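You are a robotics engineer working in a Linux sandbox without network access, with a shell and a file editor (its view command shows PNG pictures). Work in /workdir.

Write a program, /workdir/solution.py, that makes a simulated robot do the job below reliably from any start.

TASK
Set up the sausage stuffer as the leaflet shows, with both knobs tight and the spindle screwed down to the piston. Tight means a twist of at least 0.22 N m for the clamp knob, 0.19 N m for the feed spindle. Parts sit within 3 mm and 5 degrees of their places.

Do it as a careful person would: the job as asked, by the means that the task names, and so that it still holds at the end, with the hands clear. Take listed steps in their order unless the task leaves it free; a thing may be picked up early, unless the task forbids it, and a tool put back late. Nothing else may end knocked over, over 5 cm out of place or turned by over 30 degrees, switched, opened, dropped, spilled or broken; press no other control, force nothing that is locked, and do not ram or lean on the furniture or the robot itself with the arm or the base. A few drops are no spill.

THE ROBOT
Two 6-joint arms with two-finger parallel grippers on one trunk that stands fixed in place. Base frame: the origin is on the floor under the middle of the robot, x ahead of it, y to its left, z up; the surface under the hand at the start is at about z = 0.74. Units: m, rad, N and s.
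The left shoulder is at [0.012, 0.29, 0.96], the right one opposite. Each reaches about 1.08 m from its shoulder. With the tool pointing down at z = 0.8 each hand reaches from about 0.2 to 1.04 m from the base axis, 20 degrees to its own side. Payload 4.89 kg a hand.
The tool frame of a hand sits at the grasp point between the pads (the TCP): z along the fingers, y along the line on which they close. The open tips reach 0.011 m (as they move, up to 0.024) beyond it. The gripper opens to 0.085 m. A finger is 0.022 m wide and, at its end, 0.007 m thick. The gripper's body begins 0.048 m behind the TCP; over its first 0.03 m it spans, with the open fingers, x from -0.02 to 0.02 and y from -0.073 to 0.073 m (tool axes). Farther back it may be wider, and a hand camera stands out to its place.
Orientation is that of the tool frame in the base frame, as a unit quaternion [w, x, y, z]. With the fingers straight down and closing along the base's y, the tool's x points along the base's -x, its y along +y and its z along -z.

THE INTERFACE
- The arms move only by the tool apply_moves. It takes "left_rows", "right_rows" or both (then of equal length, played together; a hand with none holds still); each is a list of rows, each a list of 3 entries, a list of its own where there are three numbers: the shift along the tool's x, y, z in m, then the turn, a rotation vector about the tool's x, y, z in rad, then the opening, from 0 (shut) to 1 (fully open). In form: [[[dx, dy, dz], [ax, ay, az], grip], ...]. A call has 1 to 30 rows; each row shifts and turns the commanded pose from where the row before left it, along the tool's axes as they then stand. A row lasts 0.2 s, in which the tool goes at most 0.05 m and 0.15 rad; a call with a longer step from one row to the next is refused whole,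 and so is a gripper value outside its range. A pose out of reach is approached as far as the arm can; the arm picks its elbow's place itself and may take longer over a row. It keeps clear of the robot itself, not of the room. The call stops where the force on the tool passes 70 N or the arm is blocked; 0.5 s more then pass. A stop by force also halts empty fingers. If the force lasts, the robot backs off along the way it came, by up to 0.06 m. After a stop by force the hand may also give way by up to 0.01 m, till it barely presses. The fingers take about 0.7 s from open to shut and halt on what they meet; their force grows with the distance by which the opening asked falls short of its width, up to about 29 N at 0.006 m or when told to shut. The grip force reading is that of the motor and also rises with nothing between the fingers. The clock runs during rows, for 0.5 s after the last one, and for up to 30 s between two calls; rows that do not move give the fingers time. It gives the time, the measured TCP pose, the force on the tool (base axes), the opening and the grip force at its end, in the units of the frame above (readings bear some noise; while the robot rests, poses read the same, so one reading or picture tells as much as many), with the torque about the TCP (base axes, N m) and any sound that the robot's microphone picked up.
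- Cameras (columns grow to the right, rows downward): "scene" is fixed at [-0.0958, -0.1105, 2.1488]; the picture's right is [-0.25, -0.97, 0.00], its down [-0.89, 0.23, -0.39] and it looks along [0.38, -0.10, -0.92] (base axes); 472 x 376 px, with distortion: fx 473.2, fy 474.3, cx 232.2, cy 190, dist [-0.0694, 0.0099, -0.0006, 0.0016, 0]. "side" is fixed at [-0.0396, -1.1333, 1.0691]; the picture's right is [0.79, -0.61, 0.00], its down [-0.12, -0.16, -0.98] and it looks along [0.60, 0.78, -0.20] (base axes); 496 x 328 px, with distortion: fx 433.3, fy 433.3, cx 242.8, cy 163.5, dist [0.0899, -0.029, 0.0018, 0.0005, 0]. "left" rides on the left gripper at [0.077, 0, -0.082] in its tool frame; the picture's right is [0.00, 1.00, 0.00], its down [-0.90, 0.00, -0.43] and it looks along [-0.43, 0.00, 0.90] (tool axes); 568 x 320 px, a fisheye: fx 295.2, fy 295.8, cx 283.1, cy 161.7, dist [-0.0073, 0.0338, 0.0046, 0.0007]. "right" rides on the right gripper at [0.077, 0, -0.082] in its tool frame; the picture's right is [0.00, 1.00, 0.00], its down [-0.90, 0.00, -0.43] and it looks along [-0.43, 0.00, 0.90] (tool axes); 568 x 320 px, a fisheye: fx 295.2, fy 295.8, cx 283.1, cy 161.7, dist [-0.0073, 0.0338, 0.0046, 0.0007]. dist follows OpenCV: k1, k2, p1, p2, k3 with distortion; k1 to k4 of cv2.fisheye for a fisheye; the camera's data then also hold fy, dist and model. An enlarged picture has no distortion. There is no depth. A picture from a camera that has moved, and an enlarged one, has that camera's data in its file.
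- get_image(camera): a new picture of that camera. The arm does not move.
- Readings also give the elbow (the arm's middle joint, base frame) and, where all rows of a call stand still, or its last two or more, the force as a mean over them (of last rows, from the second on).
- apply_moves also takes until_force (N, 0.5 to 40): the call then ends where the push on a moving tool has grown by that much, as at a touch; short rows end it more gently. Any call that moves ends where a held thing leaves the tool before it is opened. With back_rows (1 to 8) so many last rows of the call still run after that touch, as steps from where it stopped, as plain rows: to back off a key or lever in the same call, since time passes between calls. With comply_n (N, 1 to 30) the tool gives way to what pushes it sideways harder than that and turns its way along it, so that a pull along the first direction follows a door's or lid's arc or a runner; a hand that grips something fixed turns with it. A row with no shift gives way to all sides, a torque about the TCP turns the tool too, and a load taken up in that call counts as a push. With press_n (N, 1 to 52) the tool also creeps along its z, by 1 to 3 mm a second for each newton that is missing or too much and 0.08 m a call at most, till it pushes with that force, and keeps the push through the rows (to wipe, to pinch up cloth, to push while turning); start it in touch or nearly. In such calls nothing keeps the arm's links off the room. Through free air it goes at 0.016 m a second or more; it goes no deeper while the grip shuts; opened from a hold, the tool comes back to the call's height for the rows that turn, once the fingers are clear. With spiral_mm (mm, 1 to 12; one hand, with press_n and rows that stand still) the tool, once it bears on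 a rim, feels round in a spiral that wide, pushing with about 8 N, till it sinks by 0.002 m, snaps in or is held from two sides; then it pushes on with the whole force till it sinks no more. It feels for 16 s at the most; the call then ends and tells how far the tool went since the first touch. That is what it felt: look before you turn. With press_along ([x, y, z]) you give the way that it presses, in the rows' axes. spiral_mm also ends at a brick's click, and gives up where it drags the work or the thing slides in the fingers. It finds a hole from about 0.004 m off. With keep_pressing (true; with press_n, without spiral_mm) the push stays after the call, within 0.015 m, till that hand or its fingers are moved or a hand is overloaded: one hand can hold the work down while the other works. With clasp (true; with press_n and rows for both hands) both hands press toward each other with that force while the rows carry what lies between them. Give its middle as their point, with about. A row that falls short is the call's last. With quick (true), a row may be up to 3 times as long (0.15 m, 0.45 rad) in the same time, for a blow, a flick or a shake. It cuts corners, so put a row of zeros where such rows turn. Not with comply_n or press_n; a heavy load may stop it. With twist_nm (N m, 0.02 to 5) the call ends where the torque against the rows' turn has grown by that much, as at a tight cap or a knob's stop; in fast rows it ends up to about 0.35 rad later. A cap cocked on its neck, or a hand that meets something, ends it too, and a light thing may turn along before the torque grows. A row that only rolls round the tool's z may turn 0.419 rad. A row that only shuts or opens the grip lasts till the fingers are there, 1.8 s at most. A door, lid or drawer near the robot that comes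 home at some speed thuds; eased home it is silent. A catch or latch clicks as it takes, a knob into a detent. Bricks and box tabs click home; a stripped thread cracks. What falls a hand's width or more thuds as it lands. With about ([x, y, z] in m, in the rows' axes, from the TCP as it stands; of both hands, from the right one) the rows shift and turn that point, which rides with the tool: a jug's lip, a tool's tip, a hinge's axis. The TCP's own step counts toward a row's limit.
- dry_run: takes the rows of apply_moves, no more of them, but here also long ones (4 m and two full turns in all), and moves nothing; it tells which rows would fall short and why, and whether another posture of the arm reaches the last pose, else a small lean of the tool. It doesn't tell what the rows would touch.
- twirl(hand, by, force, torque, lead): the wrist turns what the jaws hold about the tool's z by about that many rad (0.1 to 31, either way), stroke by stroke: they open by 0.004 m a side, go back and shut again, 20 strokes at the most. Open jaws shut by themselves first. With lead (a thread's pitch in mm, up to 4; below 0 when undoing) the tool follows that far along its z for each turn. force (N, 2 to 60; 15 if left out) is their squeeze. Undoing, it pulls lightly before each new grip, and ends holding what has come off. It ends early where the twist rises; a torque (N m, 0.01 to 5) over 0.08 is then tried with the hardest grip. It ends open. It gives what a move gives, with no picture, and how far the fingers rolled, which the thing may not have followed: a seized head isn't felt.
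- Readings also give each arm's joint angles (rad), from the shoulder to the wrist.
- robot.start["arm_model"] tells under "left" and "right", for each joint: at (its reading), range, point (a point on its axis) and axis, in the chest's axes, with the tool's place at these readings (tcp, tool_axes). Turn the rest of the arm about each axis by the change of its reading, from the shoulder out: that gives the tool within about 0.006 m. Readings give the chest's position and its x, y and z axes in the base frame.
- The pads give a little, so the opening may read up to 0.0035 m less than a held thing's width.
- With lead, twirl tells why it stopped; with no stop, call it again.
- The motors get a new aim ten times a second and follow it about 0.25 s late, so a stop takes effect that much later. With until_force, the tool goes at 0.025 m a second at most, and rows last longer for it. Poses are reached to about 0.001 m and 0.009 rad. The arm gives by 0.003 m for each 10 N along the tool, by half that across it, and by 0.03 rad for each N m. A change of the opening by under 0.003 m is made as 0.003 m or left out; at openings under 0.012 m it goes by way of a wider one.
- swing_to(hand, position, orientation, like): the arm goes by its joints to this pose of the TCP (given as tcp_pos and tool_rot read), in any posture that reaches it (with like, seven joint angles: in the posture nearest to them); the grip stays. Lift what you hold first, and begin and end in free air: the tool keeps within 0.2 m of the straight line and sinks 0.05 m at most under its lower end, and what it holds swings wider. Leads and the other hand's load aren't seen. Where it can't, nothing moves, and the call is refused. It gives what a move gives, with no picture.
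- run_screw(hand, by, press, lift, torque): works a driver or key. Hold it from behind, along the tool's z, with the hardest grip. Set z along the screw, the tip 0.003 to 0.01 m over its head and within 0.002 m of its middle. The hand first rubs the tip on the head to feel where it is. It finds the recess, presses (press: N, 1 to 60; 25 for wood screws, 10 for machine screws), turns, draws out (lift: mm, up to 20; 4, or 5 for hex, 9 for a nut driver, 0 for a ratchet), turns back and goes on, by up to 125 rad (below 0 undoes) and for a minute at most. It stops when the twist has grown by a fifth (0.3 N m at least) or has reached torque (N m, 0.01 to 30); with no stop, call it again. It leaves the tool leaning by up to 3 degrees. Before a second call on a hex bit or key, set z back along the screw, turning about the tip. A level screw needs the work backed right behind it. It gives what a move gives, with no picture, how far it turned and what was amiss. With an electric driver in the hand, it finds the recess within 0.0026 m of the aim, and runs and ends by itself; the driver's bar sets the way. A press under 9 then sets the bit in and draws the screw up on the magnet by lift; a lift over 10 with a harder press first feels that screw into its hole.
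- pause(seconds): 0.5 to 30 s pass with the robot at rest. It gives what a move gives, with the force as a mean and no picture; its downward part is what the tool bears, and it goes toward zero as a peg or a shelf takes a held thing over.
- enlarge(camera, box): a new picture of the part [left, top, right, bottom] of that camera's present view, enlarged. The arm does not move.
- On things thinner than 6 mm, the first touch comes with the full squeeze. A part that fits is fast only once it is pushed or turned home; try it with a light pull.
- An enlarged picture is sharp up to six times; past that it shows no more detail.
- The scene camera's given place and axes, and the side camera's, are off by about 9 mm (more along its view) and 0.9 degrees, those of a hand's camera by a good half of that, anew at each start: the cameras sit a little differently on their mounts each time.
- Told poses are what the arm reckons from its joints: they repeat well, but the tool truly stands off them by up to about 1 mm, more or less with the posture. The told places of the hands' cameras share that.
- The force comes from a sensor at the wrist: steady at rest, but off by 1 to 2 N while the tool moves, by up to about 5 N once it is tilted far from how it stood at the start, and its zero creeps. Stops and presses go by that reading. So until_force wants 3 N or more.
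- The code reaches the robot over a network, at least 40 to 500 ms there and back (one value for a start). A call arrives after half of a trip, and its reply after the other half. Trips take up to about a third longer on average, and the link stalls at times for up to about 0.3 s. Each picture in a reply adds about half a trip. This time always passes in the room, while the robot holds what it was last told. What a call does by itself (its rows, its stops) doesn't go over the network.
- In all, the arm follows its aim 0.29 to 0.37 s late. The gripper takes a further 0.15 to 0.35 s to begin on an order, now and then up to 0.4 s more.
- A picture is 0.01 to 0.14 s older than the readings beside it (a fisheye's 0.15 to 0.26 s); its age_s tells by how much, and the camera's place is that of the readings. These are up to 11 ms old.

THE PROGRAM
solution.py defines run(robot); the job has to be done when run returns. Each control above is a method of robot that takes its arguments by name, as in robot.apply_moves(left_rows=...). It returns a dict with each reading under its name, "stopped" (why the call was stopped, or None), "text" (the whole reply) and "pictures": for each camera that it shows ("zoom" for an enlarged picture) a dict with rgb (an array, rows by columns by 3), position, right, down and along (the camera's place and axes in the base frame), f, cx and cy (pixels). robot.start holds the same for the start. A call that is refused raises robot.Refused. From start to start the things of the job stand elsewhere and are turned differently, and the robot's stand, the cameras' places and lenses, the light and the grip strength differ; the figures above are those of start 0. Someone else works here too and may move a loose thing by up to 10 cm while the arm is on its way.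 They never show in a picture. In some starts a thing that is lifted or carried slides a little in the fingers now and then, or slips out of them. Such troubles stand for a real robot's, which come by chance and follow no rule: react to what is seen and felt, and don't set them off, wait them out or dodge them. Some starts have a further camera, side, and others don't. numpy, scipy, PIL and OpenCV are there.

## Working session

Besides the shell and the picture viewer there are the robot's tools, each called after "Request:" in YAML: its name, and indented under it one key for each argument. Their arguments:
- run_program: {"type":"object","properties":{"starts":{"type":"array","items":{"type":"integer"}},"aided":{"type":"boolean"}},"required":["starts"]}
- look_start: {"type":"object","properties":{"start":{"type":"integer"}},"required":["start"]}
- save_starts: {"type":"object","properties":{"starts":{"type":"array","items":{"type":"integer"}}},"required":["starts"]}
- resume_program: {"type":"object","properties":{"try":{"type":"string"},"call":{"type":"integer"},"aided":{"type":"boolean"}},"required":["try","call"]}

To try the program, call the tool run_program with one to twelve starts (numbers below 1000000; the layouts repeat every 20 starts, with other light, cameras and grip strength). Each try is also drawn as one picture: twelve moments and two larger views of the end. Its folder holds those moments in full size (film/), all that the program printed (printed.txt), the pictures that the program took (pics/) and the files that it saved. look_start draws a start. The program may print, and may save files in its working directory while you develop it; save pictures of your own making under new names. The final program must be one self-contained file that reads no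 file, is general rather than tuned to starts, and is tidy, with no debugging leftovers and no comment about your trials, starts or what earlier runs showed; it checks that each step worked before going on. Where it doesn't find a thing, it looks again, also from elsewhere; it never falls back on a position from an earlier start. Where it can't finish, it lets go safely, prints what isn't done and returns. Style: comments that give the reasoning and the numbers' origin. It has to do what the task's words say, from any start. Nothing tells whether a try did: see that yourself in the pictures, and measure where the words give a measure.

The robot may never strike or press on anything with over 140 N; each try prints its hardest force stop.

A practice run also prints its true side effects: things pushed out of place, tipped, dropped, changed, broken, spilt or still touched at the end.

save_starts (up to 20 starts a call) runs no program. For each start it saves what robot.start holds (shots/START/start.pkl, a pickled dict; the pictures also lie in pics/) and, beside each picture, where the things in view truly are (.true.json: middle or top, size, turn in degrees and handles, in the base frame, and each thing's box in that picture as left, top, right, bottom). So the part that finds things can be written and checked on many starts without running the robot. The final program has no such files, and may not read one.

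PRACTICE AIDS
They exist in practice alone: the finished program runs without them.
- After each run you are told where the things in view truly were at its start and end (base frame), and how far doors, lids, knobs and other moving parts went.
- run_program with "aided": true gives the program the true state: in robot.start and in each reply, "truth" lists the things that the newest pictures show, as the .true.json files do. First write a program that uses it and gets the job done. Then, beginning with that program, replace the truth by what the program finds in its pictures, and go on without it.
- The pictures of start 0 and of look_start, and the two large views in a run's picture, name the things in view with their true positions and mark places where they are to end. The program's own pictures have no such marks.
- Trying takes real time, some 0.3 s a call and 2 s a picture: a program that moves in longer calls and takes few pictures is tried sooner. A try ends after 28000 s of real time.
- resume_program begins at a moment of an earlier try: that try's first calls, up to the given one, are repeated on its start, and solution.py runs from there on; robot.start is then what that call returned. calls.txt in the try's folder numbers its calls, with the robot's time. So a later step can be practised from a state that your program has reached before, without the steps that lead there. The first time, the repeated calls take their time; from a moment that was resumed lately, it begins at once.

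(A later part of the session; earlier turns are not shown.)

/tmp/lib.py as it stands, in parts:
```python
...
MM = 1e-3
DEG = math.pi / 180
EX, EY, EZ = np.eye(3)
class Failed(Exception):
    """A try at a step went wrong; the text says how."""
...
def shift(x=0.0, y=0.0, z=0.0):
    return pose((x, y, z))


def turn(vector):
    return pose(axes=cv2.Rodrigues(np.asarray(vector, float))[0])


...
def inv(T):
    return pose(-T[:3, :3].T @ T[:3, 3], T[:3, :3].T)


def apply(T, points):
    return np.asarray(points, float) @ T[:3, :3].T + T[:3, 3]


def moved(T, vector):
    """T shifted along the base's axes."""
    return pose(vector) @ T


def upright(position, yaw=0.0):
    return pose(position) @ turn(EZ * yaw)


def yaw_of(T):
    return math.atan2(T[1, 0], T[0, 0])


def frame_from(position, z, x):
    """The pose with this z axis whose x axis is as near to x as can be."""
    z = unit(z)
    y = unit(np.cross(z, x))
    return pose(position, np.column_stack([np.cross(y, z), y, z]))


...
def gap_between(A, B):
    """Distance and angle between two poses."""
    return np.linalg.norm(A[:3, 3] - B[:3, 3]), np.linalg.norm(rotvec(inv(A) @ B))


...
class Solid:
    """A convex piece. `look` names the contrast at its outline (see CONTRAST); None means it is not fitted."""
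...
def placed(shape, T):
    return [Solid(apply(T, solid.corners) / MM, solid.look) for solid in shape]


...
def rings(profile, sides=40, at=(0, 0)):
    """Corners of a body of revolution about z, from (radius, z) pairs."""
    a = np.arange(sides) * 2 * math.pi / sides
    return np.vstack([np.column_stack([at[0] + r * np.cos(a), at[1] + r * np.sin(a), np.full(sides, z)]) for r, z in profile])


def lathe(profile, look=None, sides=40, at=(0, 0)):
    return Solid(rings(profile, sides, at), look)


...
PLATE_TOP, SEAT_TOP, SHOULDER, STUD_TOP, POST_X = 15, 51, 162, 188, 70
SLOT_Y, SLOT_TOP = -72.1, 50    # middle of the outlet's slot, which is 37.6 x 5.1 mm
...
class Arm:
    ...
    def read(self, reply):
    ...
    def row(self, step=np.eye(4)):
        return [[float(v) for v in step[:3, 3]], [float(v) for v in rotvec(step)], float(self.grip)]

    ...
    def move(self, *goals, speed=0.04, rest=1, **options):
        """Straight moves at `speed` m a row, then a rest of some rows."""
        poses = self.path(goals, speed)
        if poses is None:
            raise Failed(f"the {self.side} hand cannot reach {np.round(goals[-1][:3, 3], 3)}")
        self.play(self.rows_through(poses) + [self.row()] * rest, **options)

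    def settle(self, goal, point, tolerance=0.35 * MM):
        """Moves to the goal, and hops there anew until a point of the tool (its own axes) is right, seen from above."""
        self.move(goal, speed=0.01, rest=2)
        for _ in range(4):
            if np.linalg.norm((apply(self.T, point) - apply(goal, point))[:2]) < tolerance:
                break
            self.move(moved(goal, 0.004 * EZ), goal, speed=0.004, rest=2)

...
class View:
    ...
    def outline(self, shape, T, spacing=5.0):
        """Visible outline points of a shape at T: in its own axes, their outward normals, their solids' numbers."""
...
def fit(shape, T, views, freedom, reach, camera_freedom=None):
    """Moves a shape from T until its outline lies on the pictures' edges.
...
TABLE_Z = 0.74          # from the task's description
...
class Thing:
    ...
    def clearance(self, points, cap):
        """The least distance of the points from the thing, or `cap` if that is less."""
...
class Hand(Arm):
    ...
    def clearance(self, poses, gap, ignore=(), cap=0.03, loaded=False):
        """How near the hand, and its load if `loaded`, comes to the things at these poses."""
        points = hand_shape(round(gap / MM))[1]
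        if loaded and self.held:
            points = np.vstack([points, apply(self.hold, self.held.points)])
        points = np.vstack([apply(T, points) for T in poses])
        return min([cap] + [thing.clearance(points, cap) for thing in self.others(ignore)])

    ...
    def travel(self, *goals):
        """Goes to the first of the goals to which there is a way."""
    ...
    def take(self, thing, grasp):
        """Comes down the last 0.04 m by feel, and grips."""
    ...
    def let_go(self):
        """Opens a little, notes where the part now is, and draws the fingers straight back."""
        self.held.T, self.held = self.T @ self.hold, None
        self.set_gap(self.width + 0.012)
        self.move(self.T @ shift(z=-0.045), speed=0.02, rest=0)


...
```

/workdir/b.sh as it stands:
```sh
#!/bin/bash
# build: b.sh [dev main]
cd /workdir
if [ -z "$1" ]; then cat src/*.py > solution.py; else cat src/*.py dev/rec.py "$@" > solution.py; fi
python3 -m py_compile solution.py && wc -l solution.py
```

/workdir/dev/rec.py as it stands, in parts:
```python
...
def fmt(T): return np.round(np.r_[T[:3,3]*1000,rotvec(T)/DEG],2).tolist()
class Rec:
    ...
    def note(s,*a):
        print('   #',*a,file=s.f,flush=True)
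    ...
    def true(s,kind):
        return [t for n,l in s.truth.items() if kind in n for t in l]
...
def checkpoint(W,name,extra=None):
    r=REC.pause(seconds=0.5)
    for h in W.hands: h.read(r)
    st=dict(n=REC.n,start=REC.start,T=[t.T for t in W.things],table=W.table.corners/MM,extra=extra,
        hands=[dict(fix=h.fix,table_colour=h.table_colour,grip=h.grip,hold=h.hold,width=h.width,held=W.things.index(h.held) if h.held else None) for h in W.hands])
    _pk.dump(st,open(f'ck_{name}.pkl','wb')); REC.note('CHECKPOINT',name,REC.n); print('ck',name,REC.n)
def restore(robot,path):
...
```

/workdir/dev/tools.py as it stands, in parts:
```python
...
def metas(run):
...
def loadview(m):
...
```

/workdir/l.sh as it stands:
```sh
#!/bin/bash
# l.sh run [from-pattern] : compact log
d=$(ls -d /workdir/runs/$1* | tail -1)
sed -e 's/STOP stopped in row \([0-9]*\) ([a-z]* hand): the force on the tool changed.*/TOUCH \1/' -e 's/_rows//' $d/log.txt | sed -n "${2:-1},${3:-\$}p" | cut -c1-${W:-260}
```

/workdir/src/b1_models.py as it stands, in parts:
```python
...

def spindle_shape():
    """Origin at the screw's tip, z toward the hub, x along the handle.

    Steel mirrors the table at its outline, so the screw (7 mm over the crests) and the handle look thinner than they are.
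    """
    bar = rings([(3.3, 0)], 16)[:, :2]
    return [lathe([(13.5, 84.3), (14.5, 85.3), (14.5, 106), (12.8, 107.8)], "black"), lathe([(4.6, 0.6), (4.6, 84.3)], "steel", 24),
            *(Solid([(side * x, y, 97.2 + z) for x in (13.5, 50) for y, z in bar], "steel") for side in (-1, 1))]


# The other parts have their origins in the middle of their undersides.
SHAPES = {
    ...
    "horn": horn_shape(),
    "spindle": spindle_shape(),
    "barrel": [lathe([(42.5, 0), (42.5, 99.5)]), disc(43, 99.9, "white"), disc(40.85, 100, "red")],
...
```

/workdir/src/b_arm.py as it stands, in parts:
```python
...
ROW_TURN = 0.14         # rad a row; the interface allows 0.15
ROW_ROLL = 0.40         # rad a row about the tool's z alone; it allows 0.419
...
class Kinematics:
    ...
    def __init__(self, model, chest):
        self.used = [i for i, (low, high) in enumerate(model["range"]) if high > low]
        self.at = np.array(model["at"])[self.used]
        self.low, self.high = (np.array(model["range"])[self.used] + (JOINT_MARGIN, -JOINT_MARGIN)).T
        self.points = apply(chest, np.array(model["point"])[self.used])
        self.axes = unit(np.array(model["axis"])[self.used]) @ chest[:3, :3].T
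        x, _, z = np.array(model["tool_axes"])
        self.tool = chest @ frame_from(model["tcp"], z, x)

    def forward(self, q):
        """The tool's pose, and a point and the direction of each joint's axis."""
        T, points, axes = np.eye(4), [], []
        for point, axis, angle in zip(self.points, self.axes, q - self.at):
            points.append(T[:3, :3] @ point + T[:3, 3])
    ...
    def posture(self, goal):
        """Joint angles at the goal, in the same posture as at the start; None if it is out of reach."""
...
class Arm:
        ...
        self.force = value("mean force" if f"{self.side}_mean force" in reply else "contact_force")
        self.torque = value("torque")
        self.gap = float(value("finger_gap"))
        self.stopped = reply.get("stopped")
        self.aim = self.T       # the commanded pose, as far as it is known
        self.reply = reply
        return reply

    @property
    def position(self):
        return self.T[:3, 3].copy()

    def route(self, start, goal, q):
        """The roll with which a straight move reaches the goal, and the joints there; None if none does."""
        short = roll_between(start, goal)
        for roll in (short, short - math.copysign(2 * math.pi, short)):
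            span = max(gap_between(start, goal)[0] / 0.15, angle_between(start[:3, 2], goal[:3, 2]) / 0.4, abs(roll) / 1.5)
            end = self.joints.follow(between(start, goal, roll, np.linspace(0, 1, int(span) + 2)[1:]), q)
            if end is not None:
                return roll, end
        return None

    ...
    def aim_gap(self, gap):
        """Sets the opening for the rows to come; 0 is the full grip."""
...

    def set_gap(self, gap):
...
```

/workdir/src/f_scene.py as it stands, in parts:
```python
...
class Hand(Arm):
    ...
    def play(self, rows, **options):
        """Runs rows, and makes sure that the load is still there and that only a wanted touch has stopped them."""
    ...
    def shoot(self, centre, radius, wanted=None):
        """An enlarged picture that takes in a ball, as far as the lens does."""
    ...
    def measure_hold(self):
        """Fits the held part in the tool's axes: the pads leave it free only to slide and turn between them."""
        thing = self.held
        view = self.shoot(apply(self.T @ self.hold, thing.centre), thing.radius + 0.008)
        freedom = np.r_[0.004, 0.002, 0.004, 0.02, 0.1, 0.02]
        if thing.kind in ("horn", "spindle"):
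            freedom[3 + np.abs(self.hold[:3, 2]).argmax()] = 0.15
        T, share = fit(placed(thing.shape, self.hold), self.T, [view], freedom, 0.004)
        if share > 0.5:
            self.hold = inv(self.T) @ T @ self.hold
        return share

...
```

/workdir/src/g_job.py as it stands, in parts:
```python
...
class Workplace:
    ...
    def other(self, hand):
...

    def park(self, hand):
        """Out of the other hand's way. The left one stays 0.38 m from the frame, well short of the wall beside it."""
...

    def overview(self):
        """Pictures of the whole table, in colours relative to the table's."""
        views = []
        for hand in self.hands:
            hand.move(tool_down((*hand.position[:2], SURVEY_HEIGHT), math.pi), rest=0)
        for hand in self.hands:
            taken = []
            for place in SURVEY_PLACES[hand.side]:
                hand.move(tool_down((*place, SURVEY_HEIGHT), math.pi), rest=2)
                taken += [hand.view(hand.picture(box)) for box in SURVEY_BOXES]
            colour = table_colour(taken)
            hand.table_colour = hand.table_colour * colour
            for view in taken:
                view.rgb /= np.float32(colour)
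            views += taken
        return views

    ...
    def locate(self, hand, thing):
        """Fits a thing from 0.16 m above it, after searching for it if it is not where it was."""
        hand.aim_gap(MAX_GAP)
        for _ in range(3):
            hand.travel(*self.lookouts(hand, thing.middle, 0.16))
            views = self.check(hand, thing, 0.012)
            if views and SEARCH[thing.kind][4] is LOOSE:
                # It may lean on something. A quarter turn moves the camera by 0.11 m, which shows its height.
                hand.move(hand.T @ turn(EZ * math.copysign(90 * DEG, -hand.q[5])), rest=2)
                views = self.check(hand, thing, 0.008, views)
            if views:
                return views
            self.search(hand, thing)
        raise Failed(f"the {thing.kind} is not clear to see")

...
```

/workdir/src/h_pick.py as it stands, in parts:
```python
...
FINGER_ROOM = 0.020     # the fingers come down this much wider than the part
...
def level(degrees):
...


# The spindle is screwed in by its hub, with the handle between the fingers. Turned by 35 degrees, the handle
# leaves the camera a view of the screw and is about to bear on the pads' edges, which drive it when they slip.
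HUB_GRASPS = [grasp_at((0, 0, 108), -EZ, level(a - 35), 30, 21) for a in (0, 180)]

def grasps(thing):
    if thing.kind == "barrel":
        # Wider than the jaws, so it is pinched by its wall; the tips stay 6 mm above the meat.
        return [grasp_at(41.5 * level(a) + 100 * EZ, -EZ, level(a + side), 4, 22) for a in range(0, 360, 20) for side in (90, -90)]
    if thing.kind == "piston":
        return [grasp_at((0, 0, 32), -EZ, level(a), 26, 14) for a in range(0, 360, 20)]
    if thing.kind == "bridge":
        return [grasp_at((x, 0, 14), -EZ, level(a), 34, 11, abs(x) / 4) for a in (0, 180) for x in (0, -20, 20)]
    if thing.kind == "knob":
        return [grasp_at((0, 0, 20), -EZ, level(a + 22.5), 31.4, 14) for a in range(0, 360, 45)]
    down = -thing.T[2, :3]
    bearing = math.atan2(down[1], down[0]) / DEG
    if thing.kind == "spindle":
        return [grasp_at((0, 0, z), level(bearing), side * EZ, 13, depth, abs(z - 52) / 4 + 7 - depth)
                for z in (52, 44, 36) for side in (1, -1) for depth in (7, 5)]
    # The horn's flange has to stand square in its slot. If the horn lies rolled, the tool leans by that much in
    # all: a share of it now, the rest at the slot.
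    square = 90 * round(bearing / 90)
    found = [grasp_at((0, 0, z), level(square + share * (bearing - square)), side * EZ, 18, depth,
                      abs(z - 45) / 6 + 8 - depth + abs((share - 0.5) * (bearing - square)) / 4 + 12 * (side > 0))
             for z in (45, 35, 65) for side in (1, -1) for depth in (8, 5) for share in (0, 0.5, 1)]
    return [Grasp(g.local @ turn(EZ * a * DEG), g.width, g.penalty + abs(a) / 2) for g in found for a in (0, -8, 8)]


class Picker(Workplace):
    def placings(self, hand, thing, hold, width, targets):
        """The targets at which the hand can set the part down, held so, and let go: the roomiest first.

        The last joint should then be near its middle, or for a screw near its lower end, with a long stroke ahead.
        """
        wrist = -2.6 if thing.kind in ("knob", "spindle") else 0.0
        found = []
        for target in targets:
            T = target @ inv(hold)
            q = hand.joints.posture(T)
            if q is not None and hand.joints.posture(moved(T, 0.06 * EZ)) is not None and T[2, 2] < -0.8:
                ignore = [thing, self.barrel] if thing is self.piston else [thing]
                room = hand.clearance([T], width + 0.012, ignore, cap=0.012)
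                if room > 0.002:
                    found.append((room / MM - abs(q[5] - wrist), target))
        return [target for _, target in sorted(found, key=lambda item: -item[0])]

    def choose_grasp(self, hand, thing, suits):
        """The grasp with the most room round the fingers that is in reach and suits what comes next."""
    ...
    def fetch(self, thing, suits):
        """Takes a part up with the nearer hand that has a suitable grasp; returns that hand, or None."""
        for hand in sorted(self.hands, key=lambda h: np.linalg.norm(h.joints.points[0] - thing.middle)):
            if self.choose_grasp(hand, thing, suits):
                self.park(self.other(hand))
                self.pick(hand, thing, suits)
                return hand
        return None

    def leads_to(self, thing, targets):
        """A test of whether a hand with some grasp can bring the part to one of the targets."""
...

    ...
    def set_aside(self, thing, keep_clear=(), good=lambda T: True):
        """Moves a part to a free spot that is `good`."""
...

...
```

View /tmp/a.png

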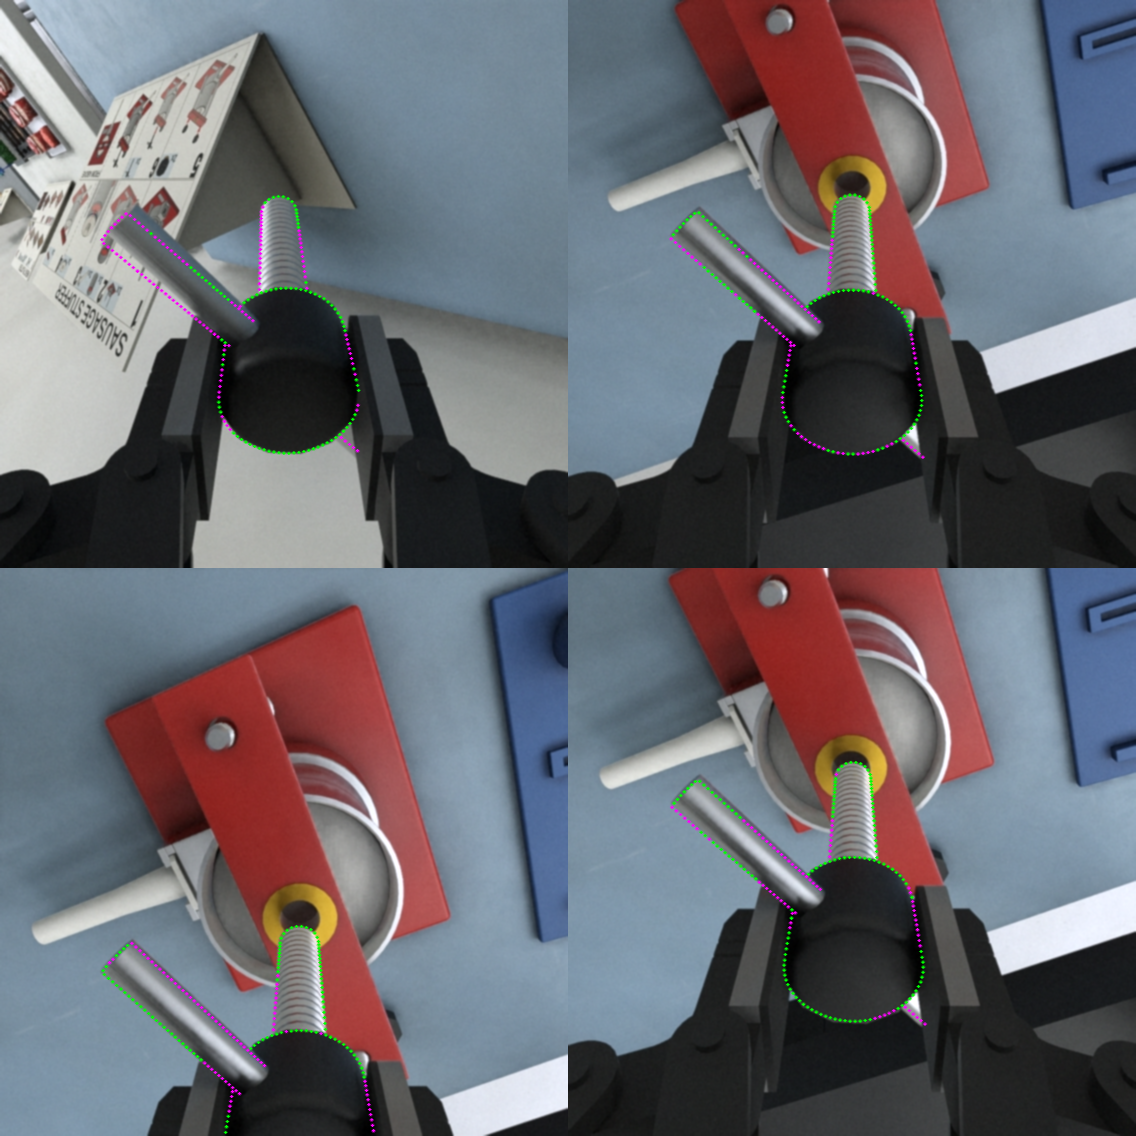

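```bash
cd /workdir && python3 - <<'E'
def sub(path,a,b,cnt=1):
    s=open(path).read(); assert a in s,(path,a); open(path,'w').write(s.replace(a,b,cnt))
s=open('/workdir/src/b1_models.py').read()
i=s.index('def spindle_shape'); j=s.index('# The other parts have')
s=s[:i]+'''def spindle_shape(screw):
    """Origin at the screw's tip, z toward the hub, x along the handle."""
    bar = rings([(3.4, 0)], 16)[:, :2]
    return [lathe([(13.5, 84.3), (14.5, 85.3), (14.5, 106), (12.8, 107.8)], "black"), screw,
            *(Solid([(side * x, y, 97.2 + z) for x in (13.5, 50) for y, z in bar], "steel") for side in (-1, 1))]


# From the side the thread mirrors the table and only its core shows. From above its crests make the outline.
SPINDLE_FROM_SIDE = spindle_shape(lathe([(4.6, 0.6), (4.6, 84.3)], "steel", 24))
SPINDLE_FROM_ABOVE = spindle_shape(lathe([(6.8, 3), (6.8, 84.3)], "thread", 24))

'''+s[j:]
s=s.replace('"spindle": spindle_shape(),','"spindle": SPINDLE_FROM_SIDE,')
open('/workdir/src/b1_models.py','w').write(s)
sub('/workdir/src/f_scene.py','''        T, share = fit(placed(thing.shape, self.hold), self.T, [view], freedom, 0.004)
''','''        shape = SPINDLE_FROM_ABOVE if thing.kind == "spindle" and self.hold[2, 2] < -0.8 else thing.shape
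        T, share = fit(placed(shape, self.hold), self.T, [view], freedom, 0.004)
''')
sub('/workdir/src/h_pick.py','level(a - 35), 30, 21)','level(a - 30), 30, 21)')
sub('/workdir/src/h_pick.py','Turned by 35 degrees','Turned by 30 degrees')
sub('/workdir/src/h_pick.py','side * EZ, 13, depth','side * EZ, 14, depth')
E
cat > dev/m_t3.py <<'E'

def run(robot):
    W,seat=restore(robot,'/workdir/runs/020_start0/ck_spindle.pkl'); R=REC; hand=W.left
    hand.move(moved(hand.T,0.01*EZ),rest=2)
    hand.measure_hold(); hand.measure_hold(); R.note(fmt(hand.hold))
    goal=W.frame.T@seat@inv(hand.hold)
    hand.settle(moved(goal,0.0035*EZ),hand.hold[:3,3])
    hand.move(moved(goal,-0.015*EZ),speed=0.0007,until_force=4,rest=0)
    R.note('in frame',fmt(inv(W.frame.T)@hand.T@hand.hold)); hand.shoot(hand.position,0.06); R.note(R.true('spindle'))
    checkpoint(W,'spindle_in',seat)
    hand.move(moved(hand.T,-0.001*EZ))
    for k in range(10):
        step=hand.hold@shift(z=-0.004*0.14/6.283)@turn(-EZ*0.14)@inv(hand.hold)
        hand.play([hand.row(step)]*4+[hand.row()]*2)
    hand.shoot(hand.position,0.06); R.note(R.true('spindle'))
    checkpoint(W,'stroke',seat)
E
./b.sh dev/m_t3.py
```

```text
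1417 solution.py
```

Request:
resume_program:
  try: "020_start0"
  call: 225
  aided: true

```text
start 0: the program ran to its end; ended at 445 s after 20 calls; force stops 0; side effects: stuffer spindle is still touched; picture: runs/021_start0/film.png
truly, at the start (base frame, m): stuffer frame middle [0.484, -0.242, 0.834], turned 177.0 degrees; stuffing horn middle [0.328, -0.534, 0.753], turned -136.0 degrees; filled barrel middle [0.449, -0.044, 0.79], turned -145.0 degrees; piston middle [0.674, -0.023, 0.756], turned 47.0 degrees; bridge middle [0.417, 0.116, 0.747], turned 37.0 degrees; clamp knob middle [0.48, -0.534, 0.75], turned 2.0 degrees; clamp knob middle [0.318, -0.238, 0.75], turned -114.0 degrees; feed spindle middle [0.35, -0.424, 0.766], turned -168.0 degrees; drying board middle [0.436, -0.427, 0.759], turned -97.0 degrees; leaflet middle [0.74, -0.588, 0.873], turned -92.0 degrees
truly, at the end (base frame, m): stuffer frame middle [0.484, -0.242, 0.834], turned 177.0 degrees; stuffing horn middle [0.491, -0.121, 0.774], turned 177.0 degrees; filled barrel middle [0.483, -0.247, 0.842], turned -171.0 degrees; piston middle [0.482, -0.247, 0.88], turned 24.0 degrees; bridge middle [0.483, -0.248, 0.91], turned -3.0 degrees; clamp knob middle [0.48, -0.534, 0.75], turned 2.0 degrees; clamp knob middle [0.318, -0.238, 0.75], turned -114.0 degrees; feed spindle middle [0.482, -0.249, 0.967], turned -18.0 degrees; drying board middle [0.436, -0.427, 0.759], turned -97.0 degrees
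ck spindle_in 232
ck stroke 245
```

```bash
cd /workdir && W=600 ./l.sh 021 | cut -c1-420
```

```text
226 mv left=3 t=423.2 p=[0.4833,-0.2473,1.0406] F=[0.21,0.13,-1.6] M=[-0.02,0.05,-0.01] gap=0.0292 g=28.2 q6=-2.731  
   # fit 227 measure_hold 0.79 d [-3.15, -0.31, 4.22, -0.81, 2.09, 12.98]
   # fit 228 measure_hold 0.77 d [-0.14, -0.04, 0.13, -0.03, 0.04, 0.1]
   # [2.25, 1.63, 116.06, 173.18, -42.88, -3.36]
229 mv left=7 t=426.1 p=[0.4867,-0.2485,1.0359] F=[0.02,0.75,-1.08] M=[-0.12,0.03,-0.01] gap=0.0292 g=28.7 q6=-2.515  
230 mv left=30 until_force=4 t=430.0 p=[0.4864,-0.2486,1.0286] F=[0.6,-0.1,0.6] M=[-0.04,0.07,0.0] gap=0.0292 g=28.7 q6=-2.515 TOUCH 16
   # in frame [0.54, 0.08, 172.11, 0.21, -0.2, -160.23]
   # [{'name': 'feed spindle', 'centre': [0.483, -0.247, 0.967], 'size': [0.1, 0.03, 0.108], 'yaw': 15.0, 'tilt': 0, 'foot_top_z': [0.913, 1.021]}]
232 pause seconds=0.5 t=431.4 p=[0.4195,-0.5998,1.1986] F=[-0.42,0.35,0.49] M=[-0.04,-0.07,-0.03] gap=0.0248 g=0.1 q6=-0.803  
   # CHECKPOINT spindle_in 232
233 mv left=2 t=432.6 p=[0.4864,-0.2486,1.0286] F=[0.4,0.4,0.4] M=[-0.09,0.08,0.0] gap=0.0292 g=28.6 q6=-2.515  
234 mv left=6 t=434.6 p=[0.4852,-0.2497,1.0281] F=[1.57,-1.02,2.89] M=[-0.05,0.1,0.03] gap=0.0292 g=29.4 q6=-3.063  
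235 mv left=6 t=435.7 p=[0.4849,-0.2501,1.0281] F=[2.7,0.0,3.2] M=[-0.01,0.1,0.02] gap=0.0292 g=29.3 q6=-3.061  left hand out of reach, approached as far as the arm can: row 1 (row 1: joint 6 at its end (1 is at the shoulder); short by 0.001 m and 0.14 rad)
236 mv left=6 t=436.7 p=[0.4849,-0.2502,1.0282] F=[3.3,0.2,2.5] M=[-0.03,0.18,0.04] gap=0.0292 g=28.8 q6=-3.061  left hand out of reach, approached as far as the arm can: row 1 (row 1: joint 6 at its end (1 is at the shoulder); short by 0.0 m and 0.14 rad)
237 mv left=6 t=437.6 p=[0.4849,-0.2504,1.0283] F=[3.3,0.4,2.9] M=[0.04,0.13,0.02] gap=0.0292 g=28.8 q6=-3.061  left hand out of reach, approached as far as the arm can: row 1 (row 1: joint 6 at its end (1 is at the shoulder); short by 0.0 m and 0.14 rad)
238 mv left=6 t=438.6 p=[0.4843,-0.2516,1.0283] F=[6.0,0.0,3.3] M=[-0.01,0.07,0.01] gap=0.0292 g=28.5 q6=-3.058  left hand out of reach, approached as far as the arm can: row 1 (row 1: joint 6 at its end (1 is at the shoulder); short by 0.0 m and 0.14 rad)
239 mv left=6 t=439.7 p=[0.4842,-0.2517,1.0284] F=[6.2,0.4,2.7] M=[-0.03,0.06,0.0] gap=0.0292 g=29.2 q6=-3.058  left hand out of reach, approached as far as the arm can: row 1 (row 1: joint 6 at its end (1 is at the shoulder); short by 0.0 m and 0.14 rad)
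240 mv left=6 t=440.7 p=[0.4838,-0.2523,1.0286] F=[8.2,1.2,3.2] M=[0.0,-0.02,0.02] gap=0.0292 g=28.8 q6=-3.065  left hand out of reach, approached as far as the arm can: row 1 (row 1: joint 6 at its end (1 is at the shoulder); short by 0.0 m and 0.14 rad)
241 mv left=6 t=441.7 p=[0.4836,-0.2525,1.0287] F=[9.0,1.5,3.0] M=[0.06,-0.02,0.02] gap=0.0292 g=28.3 q6=-3.063  left hand out of reach, approached as far as the arm can: row 1 (row 1: joint 6 at its end (1 is at the shoulder); short by 0.0 m and 0.14 rad)
242 mv left=6 t=442.6 p=[0.4835,-0.2532,1.0288] F=[8.7,0.7,2.0] M=[0.03,-0.12,0.01] gap=0.0292 g=28.6 q6=-3.063  left hand out of reach, approached as far as the arm can: row 1 (row 1: joint 6 at its end (1 is at the shoulder); short by 0.0 m and 0.14 rad)
243 mv left=6 t=443.7 p=[0.4834,-0.2534,1.0289] F=[8.6,1.0,1.6] M=[0.11,-0.2,0.0] gap=0.0292 g=29.0 q6=-3.061  left hand out of reach, approached as far as the arm can: row 1 (row 1: joint 6 at its end (1 is at the shoulder); short by 0.0 m and 0.14 rad)
   # [{'name': 'feed spindle', 'centre': [0.482, -0.249, 0.967], 'size': [0.1, 0.03, 0.108], 'yaw': -17.0, 'tilt': 2, 'foot_top_z': [0.913, 1.022]}]
245 pause seconds=0.5 t=445.1 p=[0.4197,-0.5998,1.1985] F=[-0.34,0.3,0.51] M=[-0.04,-0.11,-0.02] gap=0.0248 g=0.0 q6=-0.803  
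   # CHECKPOINT stroke 245
```

```bash
cd /workdir
python3 - <<'E'
def sub(path,a,b,cnt=1):
    s=open(path).read(); assert a in s,(path,a); open(path,'w').write(s.replace(a,b,cnt))
sub('/workdir/src/b_arm.py','''        self.tool = chest @ frame_from(model["tcp"], z, x)
''','''        self.tool = chest @ frame_from(model["tcp"], z, x)

    def roll(self, q):
        """The last joint's angle, counted about the tool's z (one arm's readings are mirrored)."""
        return q[5] * np.sign(self.axes[5] @ self.tool[:3, 2])
''')
sub('/workdir/src/b_arm.py','''    def route(self, start''','''    @property
    def roll(self):
        return self.joints.roll(self.q)

    def route(self, start''')
sub('/workdir/src/h_pick.py',"abs(q[5] - wrist)","abs(hand.joints.roll(q) - wrist)")
sub('/workdir/src/g_job.py',"math.copysign(90 * DEG, -hand.q[5])","math.copysign(90 * DEG, -hand.roll)")
sub('/workdir/src/h_pick.py','''        for hand in sorted(self.hands, key=lambda h: np.linalg.norm(h.joints.points[0] - thing.middle)):
            if self.choose''','''        for hand in self.hands:
            if hand.held is thing:
                return hand
        for hand in sorted(self.hands, key=lambda h: np.linalg.norm(h.joints.points[0] - thing.middle)):
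            if self.choose''')
E
cat > src/i_place.py <<'E'


# ----------------------------------------------------------------------------
# Putting parts in their places
# ----------------------------------------------------------------------------

def spun(T, count):
    return [T @ turn(EZ * 2 * math.pi * k / count) for k in range(count)]


# Where a part belongs in the frame's axes, with all its equivalent turns; how far above that it first meets its
# counterpart; and the push (N) at which it counts as down. For a screw this is where its thread begins.
Seat = namedtuple("Seat", "poses entry push")
BARREL_FOOT, MEAT_TOP, BRIDGE_TOP = 0.052, 0.124, 0.176
SEATS = {
    "horn": Seat(spun(frame_from((0, (SLOT_Y + 1.8) * MM, 0.036), -EY, EX), 4), 0.035, 6),
    "barrel": Seat(spun(shift(z=BARREL_FOOT), 18), 0.008, 7),
    "piston": Seat(spun(shift(z=MEAT_TOP), 18), 0.028, 8),
    "bridge": Seat(spun(shift(z=SHOULDER * MM), 2), 0.026, 6),
    "spindle": Seat(spun(shift(z=BRIDGE_TOP - 0.003), 18), 0.004, 4),
}
KNOB_SEATS = [Seat(spun(shift(x=side * POST_X * MM, z=STUD_TOP * MM - 0.0052), 16), 0.0052, 4) for side in (1, -1)]

# Sideways offsets at which a part that does not go in is tried next.
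PROBES = [np.zeros(3)] + [r * MM * level(a) for r in (1, 2) for a in (90, 270, 0, 180)]


class Fitter(Picker):
    def sight_frame(self, hand):
        view = hand.shoot(self.frame.middle, 0.13, self.frame)
        T, share = fit(self.frame.shape, self.frame.T, [view], (0.004, 0.004, 0.001, 0.002, 0.002, 0.03), 0.004)
        if share > 0.5:
            self.frame.T = T
        return share

    def make_room_for_horn(self):
        """Sets aside what lies where the horn and the fingers on it have to go."""
        space = Thing("horn space", self.frame.T)
        for thing in (self.barrel, self.piston, self.bridge, self.spindle, *self.knobs):
            if space.clearance(apply(thing.T, thing.points), 0.01) < 0.005:
                self.set_aside(thing, [space])

    def fetch_for(self, thing, seat):
        """Takes a part up with a hand that reaches its seat; if none reaches both, the other hand brings it nearer."""
        suits = self.leads_to(thing, [self.frame.T @ T for T in seat.poses])

        def in_reach(T):
            return any(self.choose_grasp(hand, Thing(thing.kind, T), suits) for hand in self.hands)

        hand = self.fetch(thing, suits)
        if hand is None:
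            self.set_aside(thing, good=in_reach)
            hand = self.fetch(thing, suits)
        if hand is None:
            raise Failed(f"no hand can carry the {thing.kind} to its place")
        return hand

    def meeting(self, giver, hold):
        """Where the spindle can change hands: its pose and the other hand's grasp, or None.

        It leans 45 degrees toward the taker, so each tool leans in from its own side and no wrist comes near the table.
        """
        taker, side = self.other(giver), 1 if giver is self.right else -1
        lean = frame_from((0, 0, 0), (0, side, 1), (0, side, -1)) @ inv(frame_from((0, 0, 0.05), EZ, inv(hold)[:3, 2]))
        spots = [np.array([x, y, TABLE_Z + 0.22]) for x in (0.5, 0.6, 0.7) for y in (-0.24, -0.12, 0, 0.12)]
        for spot in sorted(spots, key=lambda p: -min(np.linalg.norm(p - self.frame.middle), 0.25) + 0.1 * side * p[1]):
            T = moved(lean, spot)
            if giver.joints.posture(T @ inv(hold)) is not None and giver.clearance([T @ inv(hold)], 0.03, [self.spindle]) >= 0.03:
                for grasp in HUB_GRASPS:
                    if all(taker.joints.posture(T @ grasp.local @ shift(z=z)) is not None for z in (0, -0.1)):
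                        return T, grasp
        return None

    def fetch_spindle(self):
        """Lying, the spindle can only be taken by its screw. The other hand then takes it over by the hub."""
        giver = self.fetch(self.spindle, lambda hand, grasp: self.meeting(hand, inv(grasp.local)) is not None)
        if giver is None:
            raise Failed("no hand can take the spindle up")
        if giver.hold[2, 2] < -0.8:
            return giver
        taker = self.other(giver)
        T, grasp = self.meeting(giver, giver.hold)
        giver.travel(T @ inv(giver.hold))
        giver.measure_hold()
        self.spindle.T = giver.T @ giver.hold
        taker.aim_gap(grasp.width + FINGER_ROOM)
        taker.travel(self.spindle.T @ grasp.local @ shift(z=-0.1))
        taker.take(self.spindle, grasp)
        giver.let_go()
        self.park(giver)
        return taker

    def insert(self, hand, seat):
        """Lowers the held part into its seat by feel. Where it meets a rim it is lifted and tried a little aside."""
        thing = hand.held
        target = inv(self.frame.T) @ self.placings(hand, thing, hand.hold, hand.width, [self.frame.T @ T for T in seat.poses])[0]

        def goal(height, offset=0):
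            return self.frame.T @ moved(target, offset + height * EZ) @ inv(hand.hold)

        def height():
            return (inv(self.frame.T) @ hand.T @ hand.hold)[2, 3] - target[2, 3]

        hand.travel(goal(seat.entry + 0.012))
        for offset in PROBES:
            hand.measure_hold()
            self.sight_frame(hand)
            hand.settle(goal(seat.entry + 0.0025, offset), hand.hold[:3, 3])
            hand.move(goal(max(seat.entry - 0.005, 0.002), offset), speed=0.0007, rest=0, until_force=4)
            if not hand.stopped:
                hand.move(goal(-0.005, offset), speed=0.002, rest=0, until_force=seat.push)
            hand.measure_hold()
            if hand.stopped and height() < 0.0015:
                return
            hand.move(moved(hand.T, (seat.entry + 0.012 - height()) * EZ), speed=0.005, rest=2)
        raise Failed(f"the {thing.kind} does not go into its place")

    def fit_part(self, thing):
        hand = self.fetch_for(thing, SEATS[thing.kind])
        self.insert(hand, SEATS[thing.kind])
        hand.let_go()
E
cat > src/j_screw.py <<'E'


# ----------------------------------------------------------------------------
# Screwing
# ----------------------------------------------------------------------------

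# The thread's pitch; the turn after which the part offers the same grasp again; how far the fingers rise to pass
# over its handle; the twist (N m) that the task calls tight; and the height of its foot when it is home.
Thread = namedtuple("Thread", "pitch period lift tight home")
THREADS = {"knob": Thread(0.00125, 45 * DEG, 0.0, 0.22, BRIDGE_TOP),
           "spindle": Thread(0.004, 180 * DEG, 0.021, 0.19, MEAT_TOP + 0.032)}
TWIST_MARGIN = 0.14     # N m beyond the task's figure: several times the reading's noise, and short of the pads' slip
ROLL_LIMIT = 2.95       # rad; the last joint ends at 3.05
STIFFNESS = 2700        # N/m along the tool: the arm's 3 N a mm, and the pads


class Screwer(Fitter):
    def stroke(self, hand, thread, pace):
        """Turns the held screw about its own axis, following its lead, till the wrist is at its end or it is tight."""
        def rows(angle, count):
            return [hand.row(hand.hold @ shift(z=-thread.pitch * angle / (2 * math.pi)) @ turn(-EZ * angle) @ inv(hand.hold))] * count

        peak = 0.0
        while ROLL_LIMIT - hand.roll > 0.1:
            if peak < 0.07:
                count = math.ceil((ROLL_LIMIT - hand.roll) / pace)
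                hand.play(rows((ROLL_LIMIT - hand.roll) / count, count) + [hand.row()], twist_nm=0.1)
            else:
                # The twist now grows by about 0.9 N m a rad.
                hand.play(rows(0.06, 1) + [hand.row()] * 2)
            twist_now = hand.torque[2]
            peak = max(peak, twist_now)
            slipped = twist_now < peak - 0.1
            if peak > thread.tight + TWIST_MARGIN * (0.5 if slipped else 1):
                return True
        return False

    def thread_holds(self, hand, hanging):
        """Pulls with about 5 N: a screw whose thread has not taken just comes up."""
        before = hand.T
        hand.move(moved(before, (hand.force[2] - hanging + 5) / STIFFNESS * EZ), rest=3)
        return hand.force[2] < hanging - 2.5

    def regrip(self, hand, thread, axis):
        """Lets go, turns the wrist back and grips again, square on the thread's axis."""
        thing, hand.held = hand.held, None
        T = hand.T @ hand.hold
        thing.T = upright((*axis[:2], T[2, 3]), yaw_of(T))
        hand.set_gap(hand.width + 0.014)
        back = thread.period * math.floor((hand.roll + ROLL_LIMIT) / thread.period)
        count = math.ceil(back / ROW_ROLL)
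        hand.play([hand.row(shift(z=-thread.lift))] + [hand.row(turn(-EZ * back / count))] * count + [hand.row()] * 2)
        if thread.lift:
            self.sight_screw(hand, thing)
        grasp = min(HUB_GRASPS if thing is self.spindle else grasps(thing), key=lambda g: gap_between(hand.T, thing.T @ g.local)[1])
        hand.move(thing.T @ grasp.local, speed=0.01, rest=1)
        hand.set_gap(0)
        hand.held, hand.hold = thing, inv(grasp.local)

    def sight_screw(self, hand, thing):
        """Fits a screw's height and turn; its axis is known."""
        view = hand.shoot(thing.middle, thing.radius + 0.01)
        shape = SPINDLE_FROM_ABOVE if thing is self.spindle else thing.shape
        T, share = fit(shape, thing.T, [view], (0.001, 0.001, 0.002, 0.002, 0.002, 0.2), 0.004)
        if share > 0.4:
            thing.T = upright((*thing.T[:2, 3], T[2, 3]), yaw_of(T))

    def screw_in(self, hand, seat):
        thing, thread = hand.held, THREADS[hand.held.kind]
        hanging = hand.force[2]
        self.insert(hand, seat)
        axis = (self.frame.T @ seat.poses[0])[:3, 3]
        hand.move(moved(hand.T, -MM * EZ), rest=0)
        self.stroke(hand, thread, ROW_TURN)
        if not self.thread_holds(hand, hanging):
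            raise Failed(f"the thread of the {thing.kind} has not taken")
        for _ in range(20):
            self.regrip(hand, thread, axis)
            if self.stroke(hand, thread, ROW_ROLL):
                break
        else:
            raise Failed(f"the {thing.kind} does not come tight")
        hand.let_go()
        if abs(thing.T[2, 3] - self.frame.T[2, 3] - thread.home) > 0.004:
            raise Failed(f"the {thing.kind} is tight before it is home")
E
cat > src/k_run.py <<'E'


# ----------------------------------------------------------------------------
# The job
# ----------------------------------------------------------------------------

class Job(Screwer):
    def attempt(self, step, *arguments):
        for _ in range(4):
            try:
                return step(*arguments)
            except Failed as failure:
                print(failure)
                last = failure
        raise last

    def fit_knob(self, knob, seat):
        self.screw_in(self.fetch_for(knob, seat), seat)

    def fit_spindle(self):
        self.screw_in(self.fetch_spindle(), SEATS["spindle"])
E
cat > dev/m_t3.py <<'E'

def run(robot):
    W,_=restore(robot,'/workdir/runs/015_start0/ck_bridge.pkl'); R=REC
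    W.fit_knob(W.knobs[0],KNOB_SEATS[0]); R.note(fmt(inv(W.frame.T)@W.knobs[0].T)); checkpoint(W,'knob0')
    W.fit_knob(W.knobs[1],KNOB_SEATS[1]); R.note(fmt(inv(W.frame.T)@W.knobs[1].T)); checkpoint(W,'knob1')
    W.fit_spindle(); R.note(fmt(inv(W.frame.T)@W.spindle.T)); checkpoint(W,'spindle')
E
./b.sh dev/m_t3.py
```

```text
1520 solution.py
```

Request:
resume_program:
  try: "015_start0"
  call: 190
  aided: true

```text
start 0: the program ran to its end; ended at 914 s after 285 calls; force stops 0; side effects: none; picture: runs/022_start0/film.png
truly, at the start (base frame, m): stuffer frame middle [0.484, -0.242, 0.834], turned 177.0 degrees; stuffing horn middle [0.328, -0.534, 0.753], turned -136.0 degrees; filled barrel middle [0.449, -0.044, 0.79], turned -145.0 degrees; piston middle [0.674, -0.023, 0.756], turned 47.0 degrees; bridge middle [0.417, 0.116, 0.747], turned 37.0 degrees; clamp knob middle [0.48, -0.534, 0.75], turned 2.0 degrees; clamp knob middle [0.318, -0.238, 0.75], turned -114.0 degrees; feed spindle middle [0.35, -0.424, 0.766], turned -168.0 degrees; drying board middle [0.436, -0.427, 0.759], turned -97.0 degrees; leaflet middle [0.74, -0.588, 0.873], turned -92.0 degrees
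truly, at the end (base frame, m): stuffer frame middle [0.485, -0.24, 0.834], turned 161.0 degrees; stuffing horn middle [0.524, -0.126, 0.774], turned 161.0 degrees; filled barrel middle [0.483, -0.245, 0.842], turned 176.0 degrees; piston middle [0.482, -0.245, 0.88], turned 11.0 degrees; bridge middle [0.484, -0.245, 0.909], turned -19.0 degrees; clamp knob middle [0.55, -0.268, 0.926], turned 129.0 degrees; clamp knob middle [0.417, -0.222, 0.926], turned -7.0 degrees; feed spindle middle [0.484, -0.245, 0.951], turned -60.0 degrees; drying board middle [0.436, -0.427, 0.759], turned -97.0 degrees
ck knob0 281
ck knob1 370
ck spindle 475
```

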